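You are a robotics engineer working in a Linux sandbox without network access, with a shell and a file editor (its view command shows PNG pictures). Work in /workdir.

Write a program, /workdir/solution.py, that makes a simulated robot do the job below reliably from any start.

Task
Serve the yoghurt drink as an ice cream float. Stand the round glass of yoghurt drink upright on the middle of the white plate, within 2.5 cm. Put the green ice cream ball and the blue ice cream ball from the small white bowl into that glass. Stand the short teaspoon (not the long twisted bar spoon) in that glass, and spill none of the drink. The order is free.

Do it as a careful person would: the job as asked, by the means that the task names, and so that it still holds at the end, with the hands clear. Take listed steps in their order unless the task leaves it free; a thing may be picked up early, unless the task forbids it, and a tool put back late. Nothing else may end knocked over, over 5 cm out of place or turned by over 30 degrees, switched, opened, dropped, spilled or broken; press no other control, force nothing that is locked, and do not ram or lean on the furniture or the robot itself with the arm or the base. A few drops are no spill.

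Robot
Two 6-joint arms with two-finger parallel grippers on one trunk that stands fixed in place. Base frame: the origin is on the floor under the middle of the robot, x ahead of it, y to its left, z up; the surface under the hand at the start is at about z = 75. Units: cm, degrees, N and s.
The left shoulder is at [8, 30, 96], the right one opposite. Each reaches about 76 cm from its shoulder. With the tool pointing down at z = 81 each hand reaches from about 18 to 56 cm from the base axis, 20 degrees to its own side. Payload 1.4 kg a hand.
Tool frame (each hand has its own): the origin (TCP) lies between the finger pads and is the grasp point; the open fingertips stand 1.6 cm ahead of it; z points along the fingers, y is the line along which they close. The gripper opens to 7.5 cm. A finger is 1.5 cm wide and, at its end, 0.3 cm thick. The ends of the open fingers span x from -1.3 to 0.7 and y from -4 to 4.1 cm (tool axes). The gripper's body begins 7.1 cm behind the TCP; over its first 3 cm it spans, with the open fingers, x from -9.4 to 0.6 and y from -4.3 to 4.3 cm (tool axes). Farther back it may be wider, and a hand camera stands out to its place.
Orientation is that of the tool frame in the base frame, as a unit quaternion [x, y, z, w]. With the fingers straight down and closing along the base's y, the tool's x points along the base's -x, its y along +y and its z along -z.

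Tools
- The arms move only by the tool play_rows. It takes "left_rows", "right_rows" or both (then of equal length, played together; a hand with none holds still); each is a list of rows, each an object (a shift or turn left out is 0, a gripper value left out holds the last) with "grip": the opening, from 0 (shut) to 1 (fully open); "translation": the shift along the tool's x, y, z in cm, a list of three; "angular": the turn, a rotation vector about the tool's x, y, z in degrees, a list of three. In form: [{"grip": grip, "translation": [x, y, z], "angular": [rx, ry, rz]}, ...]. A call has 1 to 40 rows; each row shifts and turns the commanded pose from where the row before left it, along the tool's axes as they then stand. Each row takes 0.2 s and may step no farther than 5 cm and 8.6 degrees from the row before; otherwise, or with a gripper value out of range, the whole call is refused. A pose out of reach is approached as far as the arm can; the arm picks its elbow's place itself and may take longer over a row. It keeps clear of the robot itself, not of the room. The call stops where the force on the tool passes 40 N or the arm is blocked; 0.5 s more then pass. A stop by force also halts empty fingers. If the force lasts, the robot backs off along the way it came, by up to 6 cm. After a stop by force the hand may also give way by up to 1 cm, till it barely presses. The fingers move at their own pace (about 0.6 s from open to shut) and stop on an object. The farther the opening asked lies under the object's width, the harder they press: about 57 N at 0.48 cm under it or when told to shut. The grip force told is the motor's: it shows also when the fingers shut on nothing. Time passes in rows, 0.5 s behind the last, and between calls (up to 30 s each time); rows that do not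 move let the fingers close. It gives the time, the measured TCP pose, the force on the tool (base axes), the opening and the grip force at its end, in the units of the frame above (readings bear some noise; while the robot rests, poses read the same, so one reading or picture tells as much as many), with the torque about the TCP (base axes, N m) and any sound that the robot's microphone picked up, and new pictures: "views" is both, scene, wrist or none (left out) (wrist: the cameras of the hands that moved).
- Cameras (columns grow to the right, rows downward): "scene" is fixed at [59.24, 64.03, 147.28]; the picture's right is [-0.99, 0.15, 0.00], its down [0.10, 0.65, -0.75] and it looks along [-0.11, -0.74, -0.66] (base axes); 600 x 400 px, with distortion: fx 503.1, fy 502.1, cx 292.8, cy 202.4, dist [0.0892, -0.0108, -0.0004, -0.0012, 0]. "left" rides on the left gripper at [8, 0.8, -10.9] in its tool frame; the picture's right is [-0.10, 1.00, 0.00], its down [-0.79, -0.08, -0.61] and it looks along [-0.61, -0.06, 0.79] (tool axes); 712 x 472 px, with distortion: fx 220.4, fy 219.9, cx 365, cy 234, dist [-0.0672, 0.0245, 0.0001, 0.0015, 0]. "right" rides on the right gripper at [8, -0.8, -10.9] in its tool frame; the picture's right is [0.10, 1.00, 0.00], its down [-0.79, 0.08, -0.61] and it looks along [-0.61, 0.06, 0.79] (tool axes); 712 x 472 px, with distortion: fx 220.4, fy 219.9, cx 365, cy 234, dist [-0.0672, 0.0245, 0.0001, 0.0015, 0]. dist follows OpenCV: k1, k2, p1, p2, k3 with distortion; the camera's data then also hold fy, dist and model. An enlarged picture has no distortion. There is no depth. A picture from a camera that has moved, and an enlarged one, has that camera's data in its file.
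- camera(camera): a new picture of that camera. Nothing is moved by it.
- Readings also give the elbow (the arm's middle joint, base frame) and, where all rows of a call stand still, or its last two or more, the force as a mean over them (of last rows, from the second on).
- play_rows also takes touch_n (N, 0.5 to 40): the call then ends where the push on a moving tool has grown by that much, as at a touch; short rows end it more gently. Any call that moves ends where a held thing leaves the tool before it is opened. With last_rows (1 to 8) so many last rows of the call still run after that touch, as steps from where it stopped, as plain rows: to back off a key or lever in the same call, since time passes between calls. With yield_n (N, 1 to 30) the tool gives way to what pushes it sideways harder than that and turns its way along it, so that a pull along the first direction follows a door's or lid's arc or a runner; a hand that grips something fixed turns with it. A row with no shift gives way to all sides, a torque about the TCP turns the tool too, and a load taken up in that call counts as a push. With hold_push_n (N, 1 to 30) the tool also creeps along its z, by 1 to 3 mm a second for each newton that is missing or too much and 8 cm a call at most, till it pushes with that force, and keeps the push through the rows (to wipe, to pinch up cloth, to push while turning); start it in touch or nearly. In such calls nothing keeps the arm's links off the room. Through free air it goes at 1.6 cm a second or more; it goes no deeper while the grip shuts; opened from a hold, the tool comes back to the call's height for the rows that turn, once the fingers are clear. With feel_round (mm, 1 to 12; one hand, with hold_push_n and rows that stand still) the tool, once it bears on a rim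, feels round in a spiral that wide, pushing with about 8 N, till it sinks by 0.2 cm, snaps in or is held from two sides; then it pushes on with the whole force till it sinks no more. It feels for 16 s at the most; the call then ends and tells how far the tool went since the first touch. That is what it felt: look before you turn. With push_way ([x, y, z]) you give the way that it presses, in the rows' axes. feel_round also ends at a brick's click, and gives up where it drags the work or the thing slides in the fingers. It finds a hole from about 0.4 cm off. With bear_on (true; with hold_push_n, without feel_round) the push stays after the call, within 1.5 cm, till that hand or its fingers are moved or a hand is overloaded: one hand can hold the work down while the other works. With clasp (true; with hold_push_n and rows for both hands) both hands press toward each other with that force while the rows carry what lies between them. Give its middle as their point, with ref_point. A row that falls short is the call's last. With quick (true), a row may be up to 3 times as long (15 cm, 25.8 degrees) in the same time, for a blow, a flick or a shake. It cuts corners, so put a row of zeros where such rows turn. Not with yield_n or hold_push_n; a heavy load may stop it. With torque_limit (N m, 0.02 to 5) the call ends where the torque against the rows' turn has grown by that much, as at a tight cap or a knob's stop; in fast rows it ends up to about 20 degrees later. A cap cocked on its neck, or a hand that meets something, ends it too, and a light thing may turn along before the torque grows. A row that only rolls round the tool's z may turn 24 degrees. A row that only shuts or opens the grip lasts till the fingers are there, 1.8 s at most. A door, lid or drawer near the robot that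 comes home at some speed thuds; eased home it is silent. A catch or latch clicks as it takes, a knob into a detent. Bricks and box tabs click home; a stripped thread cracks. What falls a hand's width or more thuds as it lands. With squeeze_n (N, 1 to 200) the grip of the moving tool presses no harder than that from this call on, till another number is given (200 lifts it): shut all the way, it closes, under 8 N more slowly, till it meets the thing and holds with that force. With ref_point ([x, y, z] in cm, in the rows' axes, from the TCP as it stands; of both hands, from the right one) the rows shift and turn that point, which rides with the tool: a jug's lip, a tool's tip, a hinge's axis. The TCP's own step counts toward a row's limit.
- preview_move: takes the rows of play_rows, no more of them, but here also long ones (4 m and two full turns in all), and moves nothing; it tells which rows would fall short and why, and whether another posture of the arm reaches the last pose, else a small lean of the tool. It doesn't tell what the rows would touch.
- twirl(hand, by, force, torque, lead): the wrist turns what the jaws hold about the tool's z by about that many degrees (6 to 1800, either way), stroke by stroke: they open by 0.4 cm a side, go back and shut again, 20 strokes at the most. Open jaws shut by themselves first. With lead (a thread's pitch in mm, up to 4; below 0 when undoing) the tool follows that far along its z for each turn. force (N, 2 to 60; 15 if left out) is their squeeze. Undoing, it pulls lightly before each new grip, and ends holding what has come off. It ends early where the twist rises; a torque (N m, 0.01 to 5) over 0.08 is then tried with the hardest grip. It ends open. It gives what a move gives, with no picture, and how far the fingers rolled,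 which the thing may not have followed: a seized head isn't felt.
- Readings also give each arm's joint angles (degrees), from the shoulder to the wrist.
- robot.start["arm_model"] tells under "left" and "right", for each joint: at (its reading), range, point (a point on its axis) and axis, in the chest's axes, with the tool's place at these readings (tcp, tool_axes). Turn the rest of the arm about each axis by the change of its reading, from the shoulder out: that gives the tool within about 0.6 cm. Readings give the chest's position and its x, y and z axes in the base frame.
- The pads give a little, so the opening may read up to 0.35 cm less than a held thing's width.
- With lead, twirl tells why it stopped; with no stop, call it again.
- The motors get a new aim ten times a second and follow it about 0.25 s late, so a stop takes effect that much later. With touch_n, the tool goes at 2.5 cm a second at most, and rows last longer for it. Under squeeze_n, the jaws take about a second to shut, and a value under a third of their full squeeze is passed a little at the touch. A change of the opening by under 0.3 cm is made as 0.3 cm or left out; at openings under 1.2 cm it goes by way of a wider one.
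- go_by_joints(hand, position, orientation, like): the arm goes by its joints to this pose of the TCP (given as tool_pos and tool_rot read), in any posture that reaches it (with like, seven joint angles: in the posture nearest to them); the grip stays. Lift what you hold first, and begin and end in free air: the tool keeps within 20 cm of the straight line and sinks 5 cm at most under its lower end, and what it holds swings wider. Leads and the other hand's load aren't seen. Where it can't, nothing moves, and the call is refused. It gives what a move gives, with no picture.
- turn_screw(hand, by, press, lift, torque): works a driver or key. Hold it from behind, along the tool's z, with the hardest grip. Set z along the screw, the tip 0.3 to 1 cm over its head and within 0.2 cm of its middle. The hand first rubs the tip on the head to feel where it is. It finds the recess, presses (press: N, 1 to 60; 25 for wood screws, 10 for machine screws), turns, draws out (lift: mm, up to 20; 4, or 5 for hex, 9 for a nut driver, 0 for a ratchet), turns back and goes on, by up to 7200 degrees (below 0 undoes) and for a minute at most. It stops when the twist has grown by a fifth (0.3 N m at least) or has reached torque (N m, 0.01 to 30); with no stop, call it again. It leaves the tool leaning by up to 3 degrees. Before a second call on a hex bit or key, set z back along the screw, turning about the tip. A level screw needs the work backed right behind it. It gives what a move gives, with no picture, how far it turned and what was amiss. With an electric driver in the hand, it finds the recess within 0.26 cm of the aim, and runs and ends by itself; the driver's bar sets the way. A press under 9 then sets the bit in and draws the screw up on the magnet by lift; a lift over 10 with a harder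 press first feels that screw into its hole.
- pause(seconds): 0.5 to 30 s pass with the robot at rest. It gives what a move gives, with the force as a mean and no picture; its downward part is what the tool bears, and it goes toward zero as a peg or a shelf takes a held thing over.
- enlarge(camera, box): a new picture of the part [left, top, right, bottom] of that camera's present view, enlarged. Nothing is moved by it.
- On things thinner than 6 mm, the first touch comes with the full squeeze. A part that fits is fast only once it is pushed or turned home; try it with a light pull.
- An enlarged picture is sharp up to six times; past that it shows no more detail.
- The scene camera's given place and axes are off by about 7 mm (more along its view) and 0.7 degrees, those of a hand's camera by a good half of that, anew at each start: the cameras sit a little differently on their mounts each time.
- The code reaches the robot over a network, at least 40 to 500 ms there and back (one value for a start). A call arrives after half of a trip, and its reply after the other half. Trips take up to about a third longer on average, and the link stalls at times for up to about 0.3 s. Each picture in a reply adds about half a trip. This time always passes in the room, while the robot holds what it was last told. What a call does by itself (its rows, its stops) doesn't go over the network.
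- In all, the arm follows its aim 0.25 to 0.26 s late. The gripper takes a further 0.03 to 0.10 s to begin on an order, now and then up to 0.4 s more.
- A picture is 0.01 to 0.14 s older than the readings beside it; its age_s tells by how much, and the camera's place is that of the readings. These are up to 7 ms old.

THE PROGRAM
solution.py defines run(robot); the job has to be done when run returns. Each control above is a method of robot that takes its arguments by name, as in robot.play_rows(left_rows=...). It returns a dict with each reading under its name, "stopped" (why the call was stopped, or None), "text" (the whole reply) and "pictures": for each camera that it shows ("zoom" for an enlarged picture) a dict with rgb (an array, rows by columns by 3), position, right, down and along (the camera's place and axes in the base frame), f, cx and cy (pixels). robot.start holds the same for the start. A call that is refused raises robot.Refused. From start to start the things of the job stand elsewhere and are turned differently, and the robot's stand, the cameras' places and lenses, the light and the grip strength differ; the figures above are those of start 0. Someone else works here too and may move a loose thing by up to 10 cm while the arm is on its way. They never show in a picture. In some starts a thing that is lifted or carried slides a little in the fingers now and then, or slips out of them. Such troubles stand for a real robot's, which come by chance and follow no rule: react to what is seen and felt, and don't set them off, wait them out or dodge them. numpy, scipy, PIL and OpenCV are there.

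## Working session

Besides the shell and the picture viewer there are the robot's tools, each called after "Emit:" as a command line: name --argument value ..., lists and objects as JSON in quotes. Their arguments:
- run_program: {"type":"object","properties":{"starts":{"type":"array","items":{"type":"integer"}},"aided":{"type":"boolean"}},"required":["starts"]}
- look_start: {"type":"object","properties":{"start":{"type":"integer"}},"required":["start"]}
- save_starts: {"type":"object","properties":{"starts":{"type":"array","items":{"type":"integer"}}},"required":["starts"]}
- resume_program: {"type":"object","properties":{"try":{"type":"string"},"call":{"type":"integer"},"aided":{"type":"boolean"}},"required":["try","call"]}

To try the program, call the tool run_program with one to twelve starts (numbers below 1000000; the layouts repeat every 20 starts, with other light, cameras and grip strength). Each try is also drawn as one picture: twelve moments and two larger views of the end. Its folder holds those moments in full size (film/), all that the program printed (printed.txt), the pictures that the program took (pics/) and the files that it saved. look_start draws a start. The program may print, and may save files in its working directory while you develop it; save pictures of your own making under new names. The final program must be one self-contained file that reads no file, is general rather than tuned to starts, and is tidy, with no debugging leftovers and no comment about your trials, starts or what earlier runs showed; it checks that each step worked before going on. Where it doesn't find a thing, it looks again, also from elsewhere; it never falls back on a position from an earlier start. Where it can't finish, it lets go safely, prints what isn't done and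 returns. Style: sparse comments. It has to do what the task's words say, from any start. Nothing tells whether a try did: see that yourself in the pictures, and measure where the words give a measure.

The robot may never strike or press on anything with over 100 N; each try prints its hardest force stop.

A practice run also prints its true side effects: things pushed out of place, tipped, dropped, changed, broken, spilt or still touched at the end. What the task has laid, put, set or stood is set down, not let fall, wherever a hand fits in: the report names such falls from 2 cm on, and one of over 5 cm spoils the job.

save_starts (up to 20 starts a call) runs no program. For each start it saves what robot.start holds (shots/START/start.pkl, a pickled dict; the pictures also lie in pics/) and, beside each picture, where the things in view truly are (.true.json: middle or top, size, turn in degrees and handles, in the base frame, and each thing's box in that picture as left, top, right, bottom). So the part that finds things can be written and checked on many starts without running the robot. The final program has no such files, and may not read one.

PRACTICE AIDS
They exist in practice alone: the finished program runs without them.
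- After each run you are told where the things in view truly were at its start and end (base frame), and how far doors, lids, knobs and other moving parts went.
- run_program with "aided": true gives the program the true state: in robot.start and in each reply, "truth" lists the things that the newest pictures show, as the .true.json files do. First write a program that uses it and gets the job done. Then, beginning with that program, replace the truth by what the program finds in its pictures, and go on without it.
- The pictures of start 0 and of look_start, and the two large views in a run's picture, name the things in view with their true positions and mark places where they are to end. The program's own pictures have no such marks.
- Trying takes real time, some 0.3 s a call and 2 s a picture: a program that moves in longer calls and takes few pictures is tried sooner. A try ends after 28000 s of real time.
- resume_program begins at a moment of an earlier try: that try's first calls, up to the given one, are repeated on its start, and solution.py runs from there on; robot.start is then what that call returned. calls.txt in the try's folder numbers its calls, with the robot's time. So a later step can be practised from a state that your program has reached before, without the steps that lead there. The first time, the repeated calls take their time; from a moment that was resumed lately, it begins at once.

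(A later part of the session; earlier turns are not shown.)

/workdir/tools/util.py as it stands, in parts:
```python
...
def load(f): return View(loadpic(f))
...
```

```bash
cd /workdir && cat -n src/job.py | sed -n 420,720p
```

```text
   420	
   421	    def face_glass(self, arm, look, reach, leeway):
   422	        """Measures the glass from a hand that brings something."""
   423	        foot = self.room.at['glass']
   424	        look = self.measure(look, 'glass', (reach, 5.0))
   425	        if not look:
   426	            arm.rise(24 if arm.held == 'spoon' else 15)
   427	            self.find('glass')
   428	        if not look or apart(self.room.at['glass'], foot) > leeway:
   429	            raise Trouble('the glass has moved')
   430	        return look
   431	
   432	    # The balls
   433	
   434	    def spot_ball(self, look, colour, near, reach, height=0.1, least=0.4):
   435	        """Measures a ball near a place, if it shows; height tells how well its level is known."""
   436	        plan = Plan.around(look, near, reach + 5, 0.1 if reach < 8 else 0.15)
   437	        score = plan.ball(colour, near[2]) * (plan.distance(near) < reach)
   438	        if 'glass' in self.room.at:
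   439	            score *= plan.distance(look.on_plane(look.project(self.room.at['glass'] + DRINK_H * UP), near[2])) > DRINK_R
   440	        value, xy = plan.peaks(score, 1)[0]
   441	        centre, _, score = look.measure(ball_outline(colour), np.r_[xy, near[2]], 0.2 + height, height=height, lean=0.01)
   442	        log_fit(look, colour, centre, (0, 0), score, value)  #D
   443	        if value > 0.15 and score > least:
   444	            self.room.at[colour] = centre
   445	            return True
   446	        return False
   447	
   448	    def spot_balls_in_bowl(self, look, least=0.4):
   449	        for colour in BALLS:
   450	            if colour not in self.done:
   451	                self.spot_ball(look, colour, self.room.at['bowl'] + (BOWL_FLOOR + BALL_R) * UP, 4.0, least=least)
   452	
   453	    def find_ball(self, colour):
   454	        """Tells whether it lies in the bowl."""
   455	        def elsewhere(places, name=None):
   456	            for place, _, look in self.looks(places, name):
   457	                if self.spot_ball(look, colour, flat(place) + (TABLE + BALL_R + 0.8) * UP, 16, height=0.8):
   458	                    self.last_seen[colour] = flat(self.room.at[colour]) + TABLE * UP
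   459	                    return apart(self.room.at[colour], self.room.at.get('bowl', 0)) > BOWL_R
   460	            return False
   461	        for name in BALLS:
   462	            self.room.at.pop(name, None)
   463	        if colour in self.last_seen and elsewhere([self.last_seen.pop(colour)]):
   464	            return False
   465	        self.room.at.pop(colour, None)
   466	        for steepest, aside in ((12, 0), (2, 40), (22, -40)):
   467	            self.spot_balls_in_bowl(self.find('bowl', steepest, aside)[1])
   468	            if colour in self.room.at:
   469	                return True
   470	        if elsewhere([self.room.at[name] for name in ('glass', 'bowl') if name in self.room.at], colour):
   471	            return False
   472	        raise Missing(f'{TITLES[colour]} was not found')
   473	
   474	    def ball_grasp(self, colour):
   475	        """The arm and the orientation whose fingers get round the ball most freely, unlike those that failed."""
   476	        ball = self.room.at[colour]
   477	        frames = np.array([(turn, pitch, roll) for pitch in range(0, 46, 5) for turn in (range(-180, 180, 15) if pitch else [0])
   478	                           for roll in range(-180, 180, 10) if np.sin(np.radians(pitch)) * abs(np.sin(np.radians(roll))) < 0.25])
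   479	        turn, pitch, roll = frames.T
   480	        awkward = np.abs((turn - roll + 180) % 360 - 180) / 600 + pitch * (1 - np.cos(np.radians(turn))) / 150 + (pitch - 15).clip(0) / 50
   481	        wide, caged = (hand_points(width) - BALL_IN_HAND for width in (BALL_OPENING, BALL_CAGE))
   482	        choices = []
   483	        for arm in self.arms:
   484	            Rs = np.array([tool_frame(heading(ball - arm.base) + frame[0], *frame[1:]) for frame in frames])
   485	            above, there = ball + 0.6 * UP + wide @ Rs.transpose(0, 2, 1), ball + caged @ Rs.transpose(0, 2, 1)
   486	            near = np.minimum(*(self.room.clearance(pts, (colour, 'clutter')) for pts in (above, there + 0.15 * UP)))
   487	            far = self.room.clearance(there[:, caged[:, 2] < -5], set(self.room.at) - {'glass'} | {'clutter'})
   488	            value = 1.5 * np.minimum(near, 0.5) + 0.5 * np.minimum(far - 2.5, 0) - 2 * np.abs(Rs[:, 2, 1]) - awkward - 0.3 * arm.parked
   489	            for R in self.tried[colour]:
   490	                value -= 0.7 * (np.einsum('nij,ij->n', Rs, R) > 1 + 2 * np.cos(np.radians(25)))
   491	            choices += [(value[k], arm, Rs[k]) for k in np.flatnonzero((near > -1.0) & (far > 0.5))]
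   492	        for value, arm, R in sorted(choices, key=lambda choice: -choice[0]):
   493	            if all(arm.solve(ball - R @ BALL_IN_HAND + rise * UP + 0.7 * R[:, 2], R) is not None for rise in (0, 11)):
   494	                log('ball grasp', arm.side, round(value, 2), 'z', R[:, 2], 'x', R[:, 0], 'tilt', round(R[2, 1], 2))  #D
   495	                return arm, R
   496	        raise Trouble(f'{TITLES[colour]} is out of reach')
   497	
   498	    def track_ball(self, arm, colour, in_bowl, reach, leeway, least):
   499	        """The hand's place for gripping the ball. One that shows less clearly than least is placed by the bowl."""
   500	        ball, bowl, look = self.room.at[colour], self.room.at.get('bowl'), arm.look()
   501	        if in_bowl:
   502	            look = self.measure(look, 'bowl', (reach, 5.0), height=0.4 * reach)
   503	            if look:
   504	                for name in set(BALLS) & set(self.room.at):
   505	                    self.room.at[name] = self.room.at[name] + self.room.at['bowl'] - bowl
   506	                self.spot_balls_in_bowl(look, least)
   507	        elif not self.spot_ball(look, colour, ball, leeway, height=0.6):
   508	            look = None
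   509	        if not look or apart(self.room.at[colour], ball) > leeway:
   510	            raise Trouble(f'{TITLES[colour]} is not where it was')
   511	        return self.room.at[colour] - look.tool @ BALL_IN_HAND
   512	
   513	    def pick_ball(self, colour):
   514	        in_bowl = self.find_ball(colour)
   515	        arm, R = self.ball_grasp(colour)
   516	        self.travel(arm, self.room.at[colour] - R @ BALL_IN_HAND + 10 * UP, R, grip=BALL_OPENING)
   517	        self.tried[colour].append(R)
   518	        arm.shift(self.track_ball(arm, colour, in_bowl, 1.5, 4.0, 0.4) + 3.2 * UP - arm.p, step=1.2)
   519	        goal = self.track_ball(arm, colour, in_bowl, 0.8, 1.5, 0.58)
   520	        arm.shift(goal + 1.6 * UP - arm.p, step=0.5)
   521	        arm.lower(goal, goal[2] + 0.85, step=0.3)
   522	        log('at ball', arm.p - goal)  #D
   523	        if arm.p[2] > goal[2] + 1.3 or apart(arm.p, goal) > 0.8:
   524	            raise Trouble(f'the fingers did not get round {TITLES[colour]}')
   525	        arm.grip(BALL_CAGE, wait=1)
   526	        if arm.lower(arm.p, goal[2] + (0.2 if in_bowl else -1.0), step=0.25):
   527	            arm.shift(0.6 * (arm.p[2] - arm.aim[2]) * UP)
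   528	        log('at ball', arm.p - goal)  #D
   529	        arm.pinch(colour)
   530	        del self.room.at[colour]
   531	        return arm
   532	
   533	    def drop_ball(self, arm):
   534	        arm.rise()
   535	        top = self.where('glass') + 9.2 * UP
   536	        for pitch in (17, 24, 31, 38, 45):
   537	            R = tool_frame(heading(top - arm.base), pitch)
   538	            spot = unit(flat(R[:, 2])) * (pitch - 15) * 0.035 - R @ BALL_IN_HAND
   539	            if all(arm.solve(top + spot + R[:, 2] * 2 + rise * UP, R) is not None for rise in (0, 7)):
   540	                break
   541	        self.bring(arm)
   542	        self.travel(arm, top + spot + (8 if 'spoon' in self.brought else 5) * UP, R, step=1.5)
   543	        self.face_glass(arm, arm.look(), 2.0, 4.0)
   544	        arm.reach(self.room.at['glass'] + spot + 11 * UP, step=0.7, within=0.3)
   545	        self.face_glass(arm, arm.look(), 0.7, 1.5)
   546	        log_truth(arm.held)  #D
   547	        goal = self.room.at['glass'] + spot
   548	        arm.lower(goal, goal[2] + 7.9, step=0.55)
   549	        self.face_glass(arm, arm.look(), 0.5, 1.5)
   550	        log_truth(arm.held)  #D
   551	        miss = arm.p - self.room.at['glass'] - spot
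   552	        if apart(miss, 0) > 1.3 or miss[2] > 9.2:
   553	            raise Trouble('it did not get into the mouth of the glass')
   554	        arm.release(0.8)
   555	        arm.shift(7 * UP, step=0.8)
   556	
   557	    def add_ball(self, colour):
   558	        arm = self.pick_ball(colour)
   559	        self.deliver(arm, lambda: self.drop_ball(arm))
   560	
   561	    # The spoon
   562	
   563	    def beside_glass(self, look, near):
   564	        """Near the glass, the dishes' places are taken from the same picture as the spoon's."""
   565	        foot = self.where('glass')
   566	        mended = apart(near, foot) < 14 and self.measure(look, 'glass', (1.5,))
   567	        for name in ('plate', 'bowl'):
   568	            if name in self.room.at:
   569	                self.room.at[name] = self.room.at[name] + self.room.at['glass'] - foot
   570	        return mended or look
   571	
   572	    def spot_spoon(self, look, near, level, reach, headings=None):
   573	        """The best match near a place: its score, and its middle and way. The middle is mended for how high it would lie."""
   574	        look, matches = self.beside_glass(look, near), [(0, near, UP)]
   575	        plan = Plan.around(look, near, reach + 11, 0.125)
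   576	        for fine in (True, False):
   577	            matches += plan.spoons(plan.distance(near) < reach, level, fine, headings)
   578	            score, centre, way = max(matches, key=lambda match: match[0])
   579	            if score > SURE['spoon']:
   580	                break
   581	        px = look.project(centre + 0.7 * UP)
   582	        for _ in range(3):
   583	            centre = look.on_plane(px, self.room.level(centre, way) + 0.7)
   584	        log_spoon(look, centre - 0.7 * UP, heading(way), score)  #D
   585	        return score, (flat(centre) + TABLE * UP, way)
   586	
   587	    def spoon_sightings(self, known):
   588	        """A spoon that has been seen before may have fallen onto the plate, behind the glass. A match off to one side gets a second look."""
   589	        round_glass = (self.looks([self.where('glass')], aside=aside) for aside in (50, -50) if known)
   590	        for place, arm, look in itertools.chain(self.looks(known), *round_glass, self.looks([], 'spoon')):
   591	            score, spoon = self.spot_spoon(look, place, self.room.ground(place), 13)
   592	            yield score, spoon, arm, look
   593	            for place, arm, look in self.looks([spoon[0]] if score > 0.4 and apart(spoon[0], place) > 3 else []):
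   594	                yield *self.spot_spoon(look, place, self.room.level(*spoon), 4), arm, look
   595	
   596	    def find_spoon(self):
   597	        """The first clear match, or else the best. One counts for less where it has been chosen in vain."""
   598	        known, best, found = [self.last_seen['spoon']] if 'spoon' in self.last_seen else [], -np.inf, None
   599	        for score, spoon, arm, look in self.spoon_sightings(known):
   600	            rank = score - 0.06 * min(2, sum(apart(spoon[0], place) < 3 for place in self.picks))
   601	            if score > LIKELY['spoon'] and rank > best:
   602	                best, found = rank, (spoon, arm, look)
   603	            if rank > SURE['spoon']:
   604	                break
   605	        if not found:
   606	            raise Missing('the teaspoon was not found')
   607	        spoon, arm, look = found
   608	        self.picks.append(spoon[0])
   609	        if known and apart(known[0], spoon[0]) > 3:
   610	            self.tried['spoon'].clear()
   611	        self.last_seen['spoon'], beyond = spoon[0], spoon[0] + 14 * unit(flat(spoon[0] - arm.base))
   612	        self.room.map_clutter([look] + [seen[2] for seen in self.looks([beyond], None, 20, 22, arms=[arm])], *spoon)
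   613	        log_clutter(self.room)  #D
   614	        return spoon
   615	
   616	    def spoon_grasps(self, play=SPOON_PLAY):
   617	        """Grasps by the handle's end to stand the spoon, then others all along it to lay it down better."""
   618	        arms = sorted(self.arms, key=lambda a: a.parked)
   619	        grasps = [SpoonGrasp(arm, play, -SPOON_GRIP, slant, final=True) for slant in (25, 20, 15, 10) for arm in arms]
   620	        holds = [(along, bank) for places in ((-1, -SPOON_GRIP), (1.5, -5.5, 4.8)) for bank in (0, 11, -11, 18, -18) for along in places]
   621	        grasps += [SpoonGrasp(arm, play, along, slant, sense, bank) for along, bank in holds
   622	                   for slant in (0, -12, 12, -24, 24) for arm in arms for sense in (1, -1)]
   623	        return [grasp for grasp in grasps if grasp.sights()]
   624	
   625	    def spoon_pose(self, grasp, spoon):
   626	        """The hand's pose for a grasp, with the fingertips on whatever lies under them."""
   627	        p, R = grasp.pose(*spoon)
   628	        ground = max(self.room.ground(p + R @ tip) for tip in grasp.tips)
   629	        return p + (ground - TABLE) * UP, R
   630	
   631	    def astride_rim(self, grasp, spoon, spare):
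   632	        """Whether the fingers might close on the plate's rim."""
   633	        p, R = grasp.pose(*spoon)
   634	        inner, outer = sorted(apart(p + R @ tip, self.room.at.get('plate', 0)) - PLATE_R for tip in grasp.tips)
   635	        return inner < 0.6 + spare / 2 and outer > max(inner + 0.8, -0.3 - spare / 2)
   636	
   637	    def hand_fits(self, grasp, spoon, spare, rise=11):
   638	        (p, R), hand = self.spoon_pose(grasp, spoon), hand_points(grasp.opening)
   639	        pts, out = p + hand @ R.T, max(spare, 0.1) * unit(flat(p - grasp.arm.base))
   640	        upper = pts[hand[:, 2] < -2]
   641	        return (self.room.clearance(upper, ('plate',)) > 1.2 + spare and self.room.clearance(np.vstack([upper, pts + 1.5 * UP])) > 0.6 + spare / 2
   642	                and all(apart(p + R @ WRIST, bump) > 5 for bump in self.bumps)
   643	                and all(grasp.arm.solve(p + d, R) is not None for d in (out - UP, out + rise * UP, -out)))
   644	
   645	    def spoon_entry(self, grasp):
   646	        """The hand's orientation with the held spoon standing in the glass."""
   647	        arm, foot, choices = grasp.arm, self.where('glass'), []
   648	        for lean in (13, 18, 22):
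   649	            for turn in (0, 15, -15, 30, -30, 45, -45, 60, -60):
   650	                pitch = 90 - grasp.slant - SPOON_DROOP - lean
   651	                R = tool_frame(heading(foot - arm.base) + turn, pitch)
   652	                p, back = foot + 11 * UP, -unit(flat(R[:, 2]))
   653	                gap = self.room.clearance(p + hand_points(grasp.opening) @ R.T, ('glass', 'clutter'))
   654	                if gap > 1.8 and all(arm.solve(p + d, R) is not None for d in (-UP, 13 * UP, 13 * UP + 8 * back)):
   655	                    choices.append((min(gap, 4) - abs(turn) / 60 - abs(pitch - 48) / 10, R))
   656	        return max(choices, key=lambda choice: choice[0])[1] if choices else None
   657	
   658	    def spoon_places(self, spoon):
   659	        """Free places round the spoon, the nearest and roomiest first."""
   660	        choices = []
   661	        for turn, x, y in itertools.product(range(-160, 161, 20), *[range(-12, 13, 4)] * 2):
   662	            place = spoon[0] + [x, y, 0], turn_by(turn) @ spoon[1]
   663	            pts = spoon_points(*place) + 0.5 * UP
   664	            if (turn or x or y) and self.room.clearance(pts) > 3:
   665	                choices.append((abs(turn) / 15 + np.hypot(x, y) - 1.5 * min(self.room.clearance(pts, self.room.at), 8), place))
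   666	        return [place for _, place in sorted(choices, key=lambda choice: choice[0])]
   667	
   668	    def way_is_free(self, grasp, spoon, place, lift, spare):
   669	        """The spoon is drawn halfway to its place before it turns."""
   670	        start, end = (centre + grasp.along * way for centre, way in (spoon, place))
   671	        turn = (heading(place[1]) - heading(spoon[1]) + 180) % 360 - 180
   672	        least = min(1.5, self.room.clearance(spoon_points(*spoon) + lift * UP) - 0.2)
   673	        for share, turned in ((0.25, 0), (0.5, 0), (2 / 3, 1 / 3), (5 / 6, 2 / 3)):
   674	            way = turn_by(turned * turn) @ spoon[1]
   675	            pose = start + share * (end - start) - grasp.along * way + lift * UP, way
   676	            if self.room.clearance(spoon_points(*pose)) < (1.5 if turned * turn else least) or not self.hand_fits(grasp, pose, spare, 1):
   677	                return False
   678	        return True
   679	
   680	    def spoon_plan(self, grasps, spoon, spare):
   681	        """The first grasp that serves and, unless it is final, where and by what height it lays the spoon: ready for one that is, or at least free."""
   682	        stands = functools.cache(lambda grasp: self.spoon_entry(grasp) is not None)
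   683	        fits = functools.cache(lambda grasp: not self.astride_rim(grasp, spoon, spare) and self.hand_fits(grasp, spoon, spare))
   684	        finals = [grasp for grasp in self.spoon_grasps() if grasp.final and grasp.slant >= 20]
   685	        places = self.spoon_places(spoon)
   686	
   687	        @functools.cache
   688	        def ready(k):
   689	            centre, way = places[k]
   690	            return any(all(self.hand_fits(g, (centre, turn_by(error) @ way), 1.5) for error in (-9, 9)) and stands(g) for g in finals)
   691	        on_counter = max(self.room.ground(p) for p in spoon_points(*spoon)[1:11]) == TABLE
   692	        for lift, anywhere, grasp in itertools.product((4, 11), (False, True), grasps):
   693	            if grasp.final and on_counter and fits(grasp) and stands(grasp):
   694	                return grasp, None
   695	            for k, place in enumerate(places if fits(grasp) and not grasp.final else []):
   696	                if (anywhere or ready(k)) and self.hand_fits(grasp, place, spare + 0.5, lift + 1) and self.way_is_free(grasp, spoon, place, lift, spare):
   697	                    return grasp, (place, lift)
   698	        return None
   699	
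   700	    def track_spoon(self, arm, spoon, reach, turn):
   701	        score, seen = self.spot_spoon(arm.look(), spoon[0], self.room.level(*spoon), reach, heading(spoon[1]) + np.linspace(-turn, turn, 17))
   702	        if score < 0.38:
   703	            raise Trouble('the teaspoon is not where it was')
   704	        self.last_seen['spoon'] = seen[0]
   705	        self.room.shift_clutter(seen[0] - spoon[0])
   706	        return seen
   707	
   708	    def opening_at(self, grasp, p, R):
   709	        """Wide where there is room, so that the fingers hide little of the spoon."""
   710	        return OPEN if self.room.clearance(p + hand_points(OPEN) @ R.T) > 2.5 else grasp.opening
   711	
   712	    def hover_over_spoon(self, spoon):
   713	        """Brings a hand over the spoon. Gives the grasp, where to lay the spoon if need be, and the spoon as seen from there."""
   714	        def setbacks(grasp):
   715	            return 2.5 * (not grasp.final) + sum(1 + (g == grasp) for g in self.tried['spoon'] if (g.arm, g.sense) == (grasp.arm, grasp.sense))
   716	        for _ in range(4):
   717	            for spare, play in ((0.6, SPOON_PLAY), *itertools.product((0.15, -0.45), (SPOON_PLAY, 1.0))):
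   718	                plan = self.spoon_plan(sorted(self.spoon_grasps(play), key=setbacks), spoon, spare)
   719	                if plan:
   720	                    break
```

```bash
cd /workdir && cat -n src/job.py | sed -n 720,1000p; cat src/t_drop.py; cat build.sh
```

```text
   720	                    break
   721	            else:
   722	                break
   723	            grasp = plan[0]
   724	            self.tried['spoon'].append(grasp)
   725	            p, R = self.spoon_pose(grasp, spoon)
   726	            with self.minding(p + R @ WRIST):
   727	                self.travel(grasp.arm, p + 10 * UP, R, grip=self.opening_at(grasp, p + 10 * UP, R))
   728	            spoon = self.track_spoon(grasp.arm, spoon, 5.5, 20)
   729	            log('spoon plan', grasp.arm.side, grasp[1:])  #D
   730	            plan = self.spoon_plan([grasp], spoon, spare - 0.45)
   731	            if plan:
   732	                return (*plan, spoon)
   733	        raise Trouble('the teaspoon is out of reach')
   734	
   735	    def pick_spoon(self, grasp, spoon):
   736	        arm, (p, R) = grasp.arm, self.spoon_pose(grasp, spoon)
   737	        with self.minding(p + R @ WRIST):
   738	            p = p + grasp.sights()[0] * UP
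   739	            arm.shift(p - arm.p, R, step=1.0, grip=self.opening_at(grasp, p, R))
   740	            spoon = self.track_spoon(arm, spoon, 1.8, 8)
   741	            p, R = self.spoon_pose(grasp, spoon)
   742	            arm.grip(grasp.opening, wait=2)
   743	            arm.shift(p + 1.5 * UP - arm.p, R, step=1.0)
   744	        arm.lower(p, TABLE - 1.0, gently=p[2] > grasp.pose(*spoon)[0][2])
   745	        log('spoon touch', arm.p - p)  #D
   746	        if arm.p[2] > p[2] + 3.0:
   747	            raise Trouble('the fingers did not get down to the teaspoon')
   748	        arm.seize('spoon', SPOON_SQUEEZE)
   749	        return HeldSpoon(grasp)
   750	
   751	    def lift_spoon(self, held, height):
   752	        """Draws it out from under the robot's platform first."""
   753	        arm = held.arm
   754	        under = PLATFORM[1, 0] + 2.5 - (arm.p + held.ends() @ arm.R.T)[:, 0].min()
   755	        if under > 0 and arm.p[2] < PLATFORM[1, 2]:
   756	            arm.took = arm.took[0] + [under, 0, 0], arm.took[1]
   757	            arm.shift([under, 0, 2.0], step=0.8)
   758	        arm.rise(height)
   759	
   760	    def lay_spoon(self, held, place, lift):
   761	        arm, (p, R) = held.arm, held.grasp.pose(*place)
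   762	        self.lift_spoon(held, arm.took[0][2] - TABLE + lift + 0.5)
   763	        arm.shift(flat(p - arm.p) / 2)
   764	        arm.shift(p + lift * UP - arm.p, R, turn=5.0)
   765	        arm.shift((2 - lift) * UP, step=1.0)
   766	        arm.lower(p, p[2] - 2.0)
   767	        arm.relax()
   768	        arm.release(held.grasp.opening - arm.width)
   769	        self.last_seen['spoon'] = place[0]
   770	        arm.rise()
   771	
   772	    def stand_spoon(self, held):
   773	        arm, entry = held.arm, self.spoon_entry(held.grasp)
   774	        self.lift_spoon(held, 14 if arm.R[2, 2] < -0.85 else 24)
   775	        if entry is None:
   776	            raise Trouble('the glass is out of reach')
   777	        back = -unit(flat(entry[:, 2]))
   778	        self.bring(arm)
   779	        self.travel(arm, self.room.at['glass'] + 11.5 * UP + 8 * back - entry @ held.tip, entry, load=held.ends(), step=2.0)
   780	        for behind, reach, leeway in ((4.0, 2.0, 4.0), (0.2, 1.0, 1.5)):
   781	            look = self.face_glass(arm, held.look(), reach, leeway)
   782	            log_truth('spoon')  #D
   783	            goal = self.room.at['glass'] + behind * back - look.tool @ held.tip
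   784	            arm.reach(goal + 11.0 * UP, step=1.0, within=0.3)
   785	        if arm.lower(goal, goal[2] + 7.2, step=0.7):
   786	            held.tip = held.drooped(next(held.doubts))
   787	            raise Trouble('it met the rim')
   788	        look = self.face_glass(arm, held.look(), 0.7, 1.5)
   789	        log_truth('spoon')  #D
   790	        goal = self.room.at['glass'] + 0.9 * back - look.tool @ held.tip
   791	        if apart(goal, arm.p) > 2.8:
   792	            raise Trouble('it is not in the mouth of the glass')
   793	        arm.shift(goal + 2.6 * UP - arm.p, step=0.5)
   794	        arm.lower(goal, goal[2] + 0.4, step=0.45, gently=True)
   795	        log('spoon in', arm.p - goal)  #D
   796	        if arm.p[2] > goal[2] + 3.0:
   797	            raise Trouble('it did not reach the bottom')
   798	        arm.look()  #D
   799	        log_truth('spoon')  #D
   800	        arm.release(2.3)
   801	        arm.shift(2.5 * back + 3.5 * UP, step=0.7)
   802	        arm.shift(2 * back + (TABLE + 19 - arm.p[2]) * UP)
   803	
   804	    def add_spoon(self):
   805	        for _ in range(2):
   806	            grasp, laying, spoon = self.hover_over_spoon(self.find_spoon())
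   807	            log('place', laying)  #D
   808	            held = self.pick_spoon(grasp, spoon)
   809	            self.tried['spoon'], self.picks = [], []
   810	            if laying is None:
   811	                return self.deliver(held.arm, lambda: self.stand_spoon(held))
   812	            self.deliver(held.arm, lambda: self.lay_spoon(held, *laying))
   813	
   814	    # The whole job
   815	
   816	    def inspect(self):
   817	        """Looks at the glass, from up to three sides, and notes what is where it belongs."""
   818	        offsets = []
   819	        self.done.discard('glass')
   820	        for steepest, aside in ((17, 0), next(self.sides), next(self.sides)):
   821	            arm, look = self.find('glass', steepest, aside)
   822	            foot = self.room.at['glass']
   823	            log('afloat', [round(look.afloat(colour, foot), 2) for colour in BALLS], sorted(self.brought))  #D
   824	            self.done |= {colour for colour in BALLS if colour in self.brought and look.afloat(colour, foot) > 0.3}
   825	            if 'spoon' in self.brought - self.done:
   826	                near = arm.close_up(look, foot + np.vstack([circle(2, 4.5, 12), circle(14, 5, 12)])[:, :3])
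   827	                keep(near, name='near', foot=foot, tilt=(0, 0), score=1, px=near.project(foot + glass_points()))  #D
   828	                log('handle', round(near.handle(foot), 2))  #D
   829	                if near.handle(foot) > 0.08:
   830	                    self.done.add('spoon')
   831	            if self.measure(look.hiding(foot + glass_points()), 'plate', (1.5, 4.0), near=foot - PLATE_FLOOR * UP, height=0.4, lean=1.0):
   832	                offsets.append(apart(foot, self.room.at['plate']))
   833	                log('off the middle', foot - self.room.at['plate'])  #D
   834	            if offsets and np.mean(offsets) < (1.5 if len(offsets) == 1 else 1.9):
   835	                self.done.add('glass')
   836	            if self.done >= self.brought:
   837	                break
   838	        if not offsets:
   839	            self.room.at.pop('plate', None)
   840	
   841	    def attempt(self, step, *args):
   842	        """Gives the number of tries that it counts for."""
   843	        cost = 1
   844	        try:
   845	            step(*args)
   846	        except Trouble as trouble:
   847	            print(f'trying again: {trouble}')
   848	            log('trouble', trouble)  #D
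   849	            if isinstance(trouble, Missing):
   850	                cost, self.changed = 3, bool(self.brought)
   851	        for arm in self.arms:
   852	            try:
   853	                arm.withdraw()
   854	            except Trouble as trouble:
   855	                print(trouble)
   856	        return cost
   857	
   858	    def serve(self):
   859	        """Gives the things that did not get to their places."""
   860	        steps = {'glass': (self.place_glass,), 'green': (self.add_ball, 'green'), 'blue': (self.add_ball, 'blue'), 'spoon': (self.add_spoon,)}
   861	        tries = dict.fromkeys(steps, 0)
   862	        self.attempt(self.survey)
   863	        while True:
   864	            at_hand = 'glass' in self.room.at and min(apart(self.room.at['glass'], arm.base) for arm in self.arms) < TOP_REACH
   865	            left = [name for name in steps if name not in self.done and tries[name] < TRIES and (at_hand or name == 'glass')]
   866	            if not left:
   867	                return [name for name in steps if name not in self.done]
   868	            name = min(set(left) & set(BALLS), key=lambda colour: (tries[colour], BALLS.index(colour))) if left[0] in BALLS else left[0]
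   869	            tries[name] += self.attempt(*steps[name])
   870	            if self.changed:
   871	                self.attempt(self.inspect)
   872	                self.changed = False
   873	
   874	
   875	def run(robot):
   876	    robot = Spy(robot)  #D
   877	    job = Job(robot)
   878	    left = job.serve()
   879	    for arm in job.arms:
   880	        job.attempt(arm.park)
   881	    for name in left:
   882	        print(f'not done: {TITLES[name]} is not seen', 'on the middle of the plate' if name == 'glass' else 'in the glass')
   883	    robot.done()  #D


TRIES = 10
_stand, _init = Job.stand_spoon, Job.__init__


def init(self, robot):
    _init(self, robot)
    self.drops, self.rng = 0, np.random.default_rng(int(abs(robot.start['pictures']['scene']['position'][0]) * 1000))
    self.done |= set(BALLS)


def stand(self, held):
    if self.drops >= 2:
        return _stand(self, held)
    self.drops += 1
    arm, entry = held.arm, self.spoon_entry(held.grasp)
    self.lift_spoon(held, 14 if arm.R[2, 2] < -0.85 else 24)
    back = -unit(flat(entry[:, 2]))
    self.bring(arm)
    off = turn_by(self.rng.uniform(-70, 70)) @ back * self.rng.uniform(4.5, 7)
    self.travel(arm, self.room.at['glass'] + 11.5 * UP + off - entry @ held.tip, entry, load=held.ends(), step=2.0)
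    arm.held = None
    arm.grip(3, wait=3)
    raise Trouble('TEST drop, lost its load')


Job.stand_spoon, Job.__init__ = stand, init
#!/bin/bash
# build.sh [final]
cd /workdir/src
if [ "$1" = final ]; then cat base.py find.py fit.py see.py arm.py room.py job.py | grep -v '#D$' > ../solution.py
else cat base.py find.py fit.py see.py arm.py room.py dev.py job.py > ../solution.py; fi
python3 -m py_compile ../solution.py && wc -l ../solution.py
```

```bash
cd /workdir && cat -n src/room.py; cat -n src/arm.py
```

```text
     1	
     2	
     3	CLUTTER_H = 11.0
     4	PROFILES = {
     5	    'plate': np.array([[0, PLATE_FLOOR], [4.3, PLATE_FLOOR], [PLATE_R - 0.2, PLATE_H], [PLATE_R, PLATE_H]]),
     6	    'bowl': np.array([[0, BOWL_FLOOR], [3.2, BOWL_FLOOR], [3.7, 1.3], [4.5, 2.3], [5.1, 3.5], [BOWL_R - 0.35, BOWL_H], [BOWL_R, BOWL_H]]),
     7	    'glass': np.array([[0, DRINK_H], [2.9, DRINK_H], [2.95, 9.2], [3.3, 9.2], [4.1, 4.0]]),
     8	    'ball': np.array([[0, BALL_R], [0.6, 1.05], [1.05, 0.6], [BALL_R, 0]])}
     9	
    10	
    11	def box_points(x, y, z):
    12	    return np.stack(np.meshgrid(x, y, z), -1).reshape(-1, 3)
    13	
    14	
    15	def hand_points(width):
    16	    """Points on the fingers, the gripper's body, the camera and the wrist, in the tool frame."""
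    17	    depth = np.array([0, 0.4, 0.8, 1.3, 1.8, 2.3, 2.9, 3.5, 4.2, 5, 6, 7.7])
    18	    thick = np.interp(depth, [0, 2.7, 7.7], [0.25, 0.7, 2.6])
    19	    fingers = [np.c_[0.65 - part * (1.25 + 0.85 * depth), side * (width / 2 + thick), 1.6 - depth] for part in (0, 0.5, 1) for side in (1, -1)]
    20	    return np.vstack(fingers + [box_points(np.linspace(-9.4, 0.6, 5), np.linspace(-4.4, 4.4, 5), [-7.1, -10]),
    21	                                box_points([-8, -1], [-3.5, 3.5], [-14, -19, -24, -28]),
    22	                                box_points([7, 8.7, 10.4], [-2.2, 0, 2.2], [-10.2, -13.4]), box_points([1, 4], [-1.5, 1.5], [-13, -16])])
    23	
    24	
    25	def glass_points():
    26	    return np.vstack([circle(z, r, 16)[:, :3] for z, r in ((0, 2.9), (0.8, 3.7), (3, 4.15), (6, 3.8), (9.3, 3.4))])
    27	
    28	
    29	def spoon_points(centre, way):
    30	    side = np.cross(UP, way)
    31	    return np.vstack([centre + np.linspace(-7, 7, 12)[:, None] * way, centre + 4.8 * way + 1.45 * side, centre + 4.8 * way - 1.45 * side])
    32	
    33	
    34	def distance_table(profile):
    35	    r, z = np.meshgrid(np.arange(0, 25, 0.05), np.arange(-5, 25, 0.05), indexing='ij')
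    36	    inside = z < np.interp(r, *profile.T, right=-9)
    37	    return 0.05 * (distance_transform_edt(~inside) - distance_transform_edt(inside))
    38	
    39	
    40	class Room:
    41	    """Where things were last seen, and how far points are from them."""
    42	
    43	    def __init__(self):
    44	        self.at = {}
    45	        self.tables = {kind: distance_table(profile) for kind, profile in PROFILES.items()}
    46	        self.clutter = None
    47	
    48	    def ground(self, p):
    49	        """The height of the plate or the counter under a point."""
    50	        plate = self.at.get('plate', np.zeros(3))
    51	        return max(TABLE, plate[2] + np.interp(np.linalg.norm(flat(p - plate)), *PROFILES['plate'].T, right=-9))
    52	
    53	    def level(self, centre, way):
    54	        """The height at which the middle of a spoon comes to lie."""
    55	        tops = [self.ground(p) for p in spoon_points(centre, way)[:12]]
    56	        return (max(tops[:6]) + max(tops[6:])) / 2
    57	
    58	    def gap(self, pts, name):
    59	        d, table = pts - self.at[name], self.tables[name if name in PROFILES else 'ball']
    60	        i, j = np.hypot(d[..., 0], d[..., 1]) / 0.05, (d[..., 2] + 5) / 0.05
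    61	        return table[i.clip(0, table.shape[0] - 1).astype(int), j.clip(0, table.shape[1] - 1).astype(int)].min(-1)
    62	
    63	    def clearance(self, pts, skip=()):
    64	        """The least distance of each set of points from the robot's platform and the things."""
    65	        gaps = [np.linalg.norm(pts - pts.clip(*PLATFORM), axis=-1).min(-1) - 0.5]
    66	        gaps += [self.gap(pts, name) for name in self.at if name not in skip]
    67	        if self.clutter is not None and 'clutter' not in skip:
    68	            corner, cell, distance = self.clutter
    69	            i, j = np.moveaxis(((pts[..., :2] - corner) / cell).clip(0, np.array(distance.shape) - 1).astype(int), -1, 0)
    70	            gaps.append(np.maximum(distance[i, j], pts[..., 2] - TABLE - CLUTTER_H).min(-1))
    71	        return np.min(gaps, axis=0)
    72	
    73	    def map_clutter(self, looks, centre, way):
    74	        """Takes whatever shows round the spoon, and is neither bare counter nor known, for a tall thing."""
    75	        shown = free = False
    76	        for look in looks:
    77	            plan = Plan.around(look, centre, 26, 0.25)
    78	            img, seen = plan.layer(TABLE)
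    79	            bare = plan.plain(img) > 0.84
    80	            for name, radius, height in (('plate', PLATE_R, PLATE_H), ('bowl', BOWL_R, BOWL_H), ('glass', 4, 9.2)):
    81	                for z in np.linspace(0, height, 4) if name in self.at else ():
    82	                    scale = (look.p[2] - TABLE) / max(look.p[2] - TABLE - z, 3)
    83	                    bare |= plan.distance(look.p + scale * (self.at[name] - look.p)) < radius * scale + 2.5
    84	            for spot in spoon_points(centre, way):
    85	                bare |= plan.distance(spot) < 2.0
    86	            busy = cv2.morphologyEx((seen & ~bare).astype(np.uint8), cv2.MORPH_CLOSE, np.ones((5, 5), np.uint8)) > 0
    87	            shown, free = shown | seen, free | (seen & ~busy)
    88	        busy = (shown & ~free & (plan.x[:, None] > PLATFORM[1, 0] + 3)).astype(np.uint8)
    89	        busy = cv2.morphologyEx(busy, cv2.MORPH_OPEN, cv2.getStructuringElement(cv2.MORPH_ELLIPSE, (17, 17)), borderValue=0)
    90	        self.clutter = (np.array([plan.x[0], plan.y[0]]), plan.cell, distance_transform_edt(busy == 0) * plan.cell) if busy.any() else None
    91	
    92	    def shift_clutter(self, by):
    93	        if self.clutter is not None:
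    94	            self.clutter[0][:] += by[:2]
     1	
     2	
     3	FOLDED = np.array([0, 5, 88, 80, 90, 0.0])
     4	OPEN, BALL_OPENING, BALL_CAGE = 7.5, 3.6, 2.9
     5	WIDTHS = {'glass': (5.5, 7.35), 'green': (1.2, 2.9), 'blue': (1.2, 2.9), 'spoon': (0.09, 3.05)}
     6	TITLES = {'glass': 'the glass', 'green': 'the green ball', 'blue': 'the blue ball', 'spoon': 'the teaspoon', 'plate': 'the plate', 'bowl': 'the bowl'}
     7	
     8	
     9	class Trouble(Exception):
    10	    """An attempt did not work out; the step may be tried again."""
    11	
    12	
    13	class Halted(Trouble):
    14	    """A move ended short of its aim."""
    15	
    16	
    17	class Missing(Trouble):
    18	    """A thing shows nowhere."""
    19	
    20	
    21	def heading(v):
    22	    return np.degrees(np.arctan2(v[1], v[0]))
    23	
    24	
    25	def flat(v):
    26	    return np.array([v[0], v[1], 0.0])
    27	
    28	
    29	def eased(count):
    30	    s = np.arange(1, count + 1) / count
    31	    return 0.5 * s + 0.25 * (1 - np.cos(np.pi * s))
    32	
    33	
    34	class Arm:
    35	    """aim is the commanded pose; p and R are the pose as read, which trails it. lens is the camera in the tool frame."""
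    36	
    37	    def __init__(self, robot, side):
    38	        start = robot.start
    39	        self.robot, self.side = robot, side
    40	        self.kin = Kinematics(start['arm_model'][side], start['chest position'], start['chest axes'])
    41	        self.base, self.held, self.took = self.kin.point[0], None, None
    42	        self.parked = self.adrift = False
    43	        self.read(start)
    44	        self.aim, self.aim_R = self.p, self.R
    45	        self.lens = View(start['pictures'][side])
    46	        self.lens.p, self.lens.R = self.R.T @ (self.lens.p - self.p), self.R.T @ self.lens.R
    47	        self.mount = {'p': self.lens.p, 'R': self.lens.R, 'error': np.zeros(4), 'score': 0.0}
    48	        self.calibrate(start['pictures'][side])
    49	
    50	    def read(self, reply):
    51	        self.p = np.array(reply[self.side + '_tool_pos'], float)
    52	        self.R = Rot.from_quat(reply[self.side + '_tool_rot']).as_matrix()
    53	        self.q = np.array(reply[self.side + '_joint angles'], float)[self.kin.live]
    54	        self.width, self.force = reply[self.side + '_gripper_width'], reply[self.side + '_finger_force']
    55	        self.push = reply[self.side + '_wrist_force'][2]
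    56	
    57	    def calibrate(self, pic):
    58	        error, score = Look(pic, dict(self.mount, error=np.zeros(4)), self.width).mount_error()
    59	        if score > max(self.mount['score'], 0.4):
    60	            self.mount.update(error=error, score=score)
    61	
    62	    def look(self):
    63	        pic = self.robot.camera(camera=self.side)['pictures'][self.side]
    64	        if self.width > OPEN - 0.1 and self.mount['score'] < 0.85:
    65	            self.calibrate(pic)
    66	        return Look(pic, self.mount, self.width)
    67	
    68	    def close_up(self, look, pts):
    69	        """The part of the last look that shows pts, enlarged."""
    70	        px, size = look.project(pts), np.array(look.rgb.shape[1::-1])
    71	        half = np.minimum((np.ptp(px, axis=0) / size).max().clip(0.17) * size / 2, size / 2 - 1)
    72	        middle = ((px.min(0) + px.max(0)) / 2).clip(half, size - 1 - half)
    73	        reply = self.robot.enlarge(camera=self.side, box=np.r_[middle - half, middle + half].astype(int).tolist())
    74	        return Look(reply['pictures']['zoom'], self.mount, self.width).tilted(logrot(look.tool @ self.R.T)[:2])
    75	
    76	    def send(self, poses, grip=None, **options):
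    77	        rows, p, R = [], self.aim, self.aim_R
    78	        for p1, R1 in poses:
    79	            rows.append({'translation': (R.T @ (p1 - p)).tolist(), 'angular': np.degrees(logrot(R.T @ R1)).tolist()})
    80	            p, R = p1, R1
    81	        if grip is not None:
    82	            rows[0]['grip'] = min(grip / OPEN, 1.0)
    83	        try:
    84	            reply = self.robot.play_rows(**{self.side + '_rows': rows}, **options)
    85	        except self.robot.Refused as refusal:
    86	            raise Trouble(f'the {self.side} arm was refused a move: {refusal}')
    87	        self.read(reply)
    88	        log_move(self, reply, p, R, len(rows))  #D
    89	        self.aim, self.aim_R, self.parked = p, R, False
    90	        if reply['stopped']:
    91	            self.settle(reply['stopped'])
    92	        if 'out of reach' in reply['text'] and self.held != 'glass':
    93	            if np.linalg.norm(p - self.p) > 2.5 or np.linalg.norm(logrot(R.T @ self.R)) > 0.15:
    94	                self.settle('it fell short')
    95	            self.aim, self.aim_R = self.p, self.R
    96	
    97	    def settle(self, why):
    98	        """After a stop the robot aims at about the pose that it has."""
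    99	        self.read(self.robot.pause(seconds=1.0))
   100	        self.aim, self.aim_R, self.adrift = self.p, self.R, True
   101	        raise Halted(f'the {self.side} arm halted: {why}')
   102	
   103	    def play(self, poses, grip=None, **options):
   104	        for i in range(0, len(poses), 40):
   105	            self.send(poses[i:i + 40], grip, **options)
   106	            if self.held and not self.holds(self.held):
   107	                self.held = None
   108	                raise Trouble(f'the {self.side} hand lost its load')
   109	            lag = self.p - self.aim
   110	            if self.held != 'glass' and max(lag[2], np.hypot(*lag[:2])) > 2.4 + 1.5 * self.adrift:
   111	                self.relax()
   112	                raise Halted(f'the {self.side} hand met something')
   113	
   114	    def line(self, by, R, step, turn):
   115	        w = np.zeros(3) if R is None else logrot(self.aim_R.T @ R)
   116	        count = max(1, int(np.ceil(max(np.linalg.norm(by) / step, np.degrees(np.linalg.norm(w)) / turn))))
   117	        return [(self.aim + np.asarray(by) * s, self.aim_R @ rotvec(w * s)) for s in eased(count)]
   118	
   119	    def shift(self, by, R=None, step=1.5, turn=4.0, grip=None):
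   120	        self.play(self.line(by, R, step, turn), grip)
   121	
   122	    def relax(self):
   123	        """Takes the command back to where the hand is, so that it no longer presses."""
   124	        self.send(self.line(self.p - self.aim, self.R, 1.0, 3.0))
   125	
   126	    def grip(self, width, wait=0, **options):
   127	        self.play([(self.aim, self.aim_R)] * (1 + wait), grip=width, **options)
   128	
   129	    def holds(self, name):
   130	        """A ball is held so lightly that the fingers may not feel it; then the camera tells."""
   131	        return WIDTHS[name][0] < self.width < WIDTHS[name][1] and (self.force > 0.35 or name in BALLS and self.look().in_hand(name))
   132	
   133	    def seize(self, name, squeeze):
   134	        """A halt while the fingers close tells nothing; their readings afterwards do."""
   135	        before, self.held = self.width, None
   136	        with contextlib.suppress(Halted):
   137	            self.grip(0, wait=5, squeeze_n=squeeze)
   138	        if not self.holds(name):
   139	            self.grip(before, wait=2)
   140	            raise Trouble(f'{TITLES[name]} was missed')
   141	        self.held, self.took = name, (self.p, self.R)
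   142	
   143	    def pinch(self, name):
   144	        """Closes on a ball in short steps, since the fingers dent it at the end of a longer one."""
   145	        for gap, widest in ((0.15, 2.28), (0.1, 2.28), (0.1, 2.4)):
   146	            with contextlib.suppress(Halted):
   147	                self.grip(2 * BALL_R + gap, squeeze_n=200)
   148	                self.grip(2 * BALL_R - 0.07, wait=2, squeeze_n=1)
   149	            if self.force > 0.55 and WIDTHS[name][0] < self.width < widest:
   150	                self.held, self.took = name, (self.p, self.R)
   151	                return
   152	            self.grip(BALL_CAGE, squeeze_n=200)
   153	        raise Trouble(f'{TITLES[name]} was missed')
   154	
   155	    def release(self, by):
   156	        self.held = None
   157	        self.grip(self.width + by, wait=3)
   158	
   159	    def rise(self, height=13.0):
   160	        """Goes straight up or, where the joints do not allow that, up by the shoulder."""
   161	        by = (TABLE + height - self.p[2]) * UP
   162	        if by[2] < 1:
   163	            return
   164	        q = self.joints()
   165	        if self.kin.inverse(self.aim + by, self.aim_R, q, margin=1.0)[1] < 0.5:
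   166	            return self.shift(by, step=1.0)
   167	        raised = [q - np.array([0, angle, 0, 0, 0, 0]) for angle in range(2, 40, 2)]
   168	        self.play(self.path(q, min(raised, key=lambda r: abs(self.kin.forward(r)[0][2] - TABLE - height)), 0, 1.2))
   169	
   170	    def withdraw(self):
   171	        """Goes up. After a stop it also folds, since it then rests close to the commanded pose and so tells it."""
   172	        self.rise()
   173	        if self.adrift:
   174	            self.fold()
   175	            self.aim, self.aim_R, self.adrift = self.p, self.R, False
   176	
   177	    def reach(self, p, step, within):
   178	        """Goes straight till the reading is at p, without winding the command far past it."""
   179	        self.shift(p - self.p, step=step)
   180	        for _ in range(3):
   181	            if np.linalg.norm(p - self.p) < within or np.linalg.norm(self.aim + p - 2 * self.p) > 1.7:
   182	                break
   183	            self.shift(p - self.p, step=min(step, 0.25))
   184	
   185	    def lower(self, xy, lowest, step=0.4, gently=False):
   186	        """Goes down over xy till the hand bears on something (True) or is at lowest."""
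   187	        light, firm = (-0.3, 0.9) if self.held == 'glass' or gently else (0.6, 1.4)
   188	        stalls, moving = 0, False
   189	        for _ in range(int((self.p[2] - lowest) / step) + 14):
   190	            if self.p[2] < lowest:
   191	                break
   192	            before = self.p[2]
   193	            self.shift(np.r_[np.clip(0.6 * (xy[:2] - self.p[:2]), -0.4, 0.4) * (stalls == 0), -step], step=0.3)
   194	            followed, lag = before - self.p[2] > 0.4 * step, self.p[2] - self.aim[2]
   195	            moving, stalls = moving or followed, 0 if followed else stalls + 1
   196	            if lag > firm or self.push > 9 or (lag > light and stalls >= (4 if not moving else 1 if gently else 2)):
   197	                return True
   198	        return False
   199	
   200	    def solve(self, p, R):
   201	        """Joint angles for a pose, or None."""
   202	        turn = heading(p - 20 * R[:, 2] - self.base) * self.kin.axis[0, 2]
   203	        seeds = [np.array([turn, 30, 90, 20, 90, roll]) for roll in (-80, 0, 80)]
   204	        seed = max(seeds, key=lambda q: np.trace(self.kin.forward(q)[1].T @ R))
   205	        q, miss = self.kin.inverse(p, R, seed, margin=4.0)
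   206	        return q if miss < 0.1 else None
   207	
   208	    def joints(self):
   209	        return self.kin.inverse(self.aim, self.aim_R, self.q, margin=0.0)[0]
   210	
   211	    def path(self, q0, q1, arch, step):
   212	        def poses(shares):
   213	            return [self.kin.forward(q0 + (q1 - q0) * s - np.array([0, arch, 0, 0, 0, 0]) * np.sin(np.pi * s) ** 0.7)[:2] for s in shares]
   214	        fine = poses(np.linspace(0, 1, 25).clip(0, 0.9999))
   215	        size = max(max(np.linalg.norm(a[0] - b[0]) / step, np.degrees(np.linalg.norm(logrot(a[1].T @ b[1]))) / 5.2) for a, b in zip(fine, fine[1:]))
   216	        return poses(eased(int(24 * size) + 1).clip(0, 1 - 1e-9))
   217	
   218	    def swing(self, q, body, step=3.0, **options):
   219	        """Goes by the joints, arching the way till body (tool-frame points) stays above the things on the counter."""
   220	        if self.parked:
   221	            self.fold(q[0])
   222	        for arch in (0, 5, 10, 15, 20):
   223	            poses = self.path(self.joints(), q, arch, step)
   224	            heights = [(p + body @ R.T)[:, 2].min() for p, R in poses]
   225	            if min(heights) >= min(TABLE + 12, heights[0] - 0.3, heights[-1] - 0.3):
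   226	                break
   227	        self.play(poses, **options)
   228	
   229	    def fold(self, turn=None):
   230	        q = self.joints()
   231	        folded = np.r_[q[0], FOLDED[1:]]
   232	        if np.abs(q - folded).max() > 12:
   233	            self.parked = False
   234	            self.swing(folded, hand_points(self.width))
   235	        if turn is not None and abs(turn - q[0]) > 2:
   236	            self.play(self.path(self.joints(), np.r_[turn, FOLDED[1:]], 0, 3.0))
   237	        self.parked = False
   238	
   239	    def park(self):
   240	        if not self.parked:
   241	            self.fold(-50)
   242	            self.parked = True
```

```bash
cd /workdir && ls shots | head -50; python3 - <<'E'
import json,glob,numpy as np
for s in range(20):
    fs=glob.glob(f'shots/{s}/**/*scene*.true.json',recursive=True)
    if not fs: continue
    t=json.load(open(fs[0]))
    if s==0: print(json.dumps(t)[:1500])
    break
E
```

```text
0
1
10
11
12
120
121
128
13
14
15
152
155
16
17
18
19
2
20
21
22
23
24
25
26
27
28
29
3
30
31
32
33
34
35
36
37
38
39
4
40
41
42
43
44
45
46
47
48
49
{"time_s": 0.0, "things": [{"name": "round glass", "centre": [70.2, -5.9, 79.6], "size": [8.1, 8.0, 9.2], "yaw": -90.0, "tilt": 0, "foot_top_z": [75.0, 84.2], "box": [162, 213, 207, 271]}, {"name": "side plate", "centre": [34.6, 2.8, 76.0], "size": [17.0, 16.7, 2.0], "yaw": 99.0, "tilt": 0, "foot_top_z": [75.0, 77.0], "box": [333, 233, 425, 301]}, {"name": "green ice cream ball", "centre": [33.0, -26.0, 76.7], "size": [2.4, 2.4, 2.4], "yaw": -90.0, "tilt": 0, "foot_top_z": [75.5, 77.9], "box": [344, 169, 355, 179]}, {"name": "blue ice cream ball", "centre": [35.0, -22.0, 76.7], "size": [2.4, 2.4, 2.4], "yaw": -90.0, "tilt": 0, "foot_top_z": [75.5, 77.9], "box": [340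, 180, 350, 184]}, {"name": "teaspoon", "centre": [36.2, 20.2, 75.7], "size": [14.0, 2.9, 1.4], "yaw": 24.0, "tilt": 0, "foot_top_z": [75.0, 76.4], "handles": [[34.4, 19.4, 75.7]], "box": [363, 331, 430, 373]}, {"name": "mug", "centre": [42.0, 34.5, 79.7], "size": [11.6, 7.8, 9.5], "yaw": 110.0, "tilt": 0, "foot_top_z": [75.0, 84.5], "handles": [[40.2, 39.5, 80.5]], "box": [358, 373, 421, 406]}, {"name": "small bowl", "centre": [34.0, -24.0, 77.3], "size": [11.6, 11.6, 4.7], "yaw": -90.0, "tilt": 0, "foot_top_z": [75.0, 79.7], "box": [323, 154, 375, 194]}, {"name": "tall glass", "centre": [44.0, 45.0, 82.5], "size": [6.4, 6.2, 15.0], "yaw": -90.0, "tilt": 0, "foot_top_z": [75.0, 90.0]}, {"name": "paper straw", "centre": [42.3, 53.1, 85.8], "size": [19.7, 0.6, 0.6], "yaw": -84.0, "tilt": 84, "foot_top_z": [76.0, 95.
```

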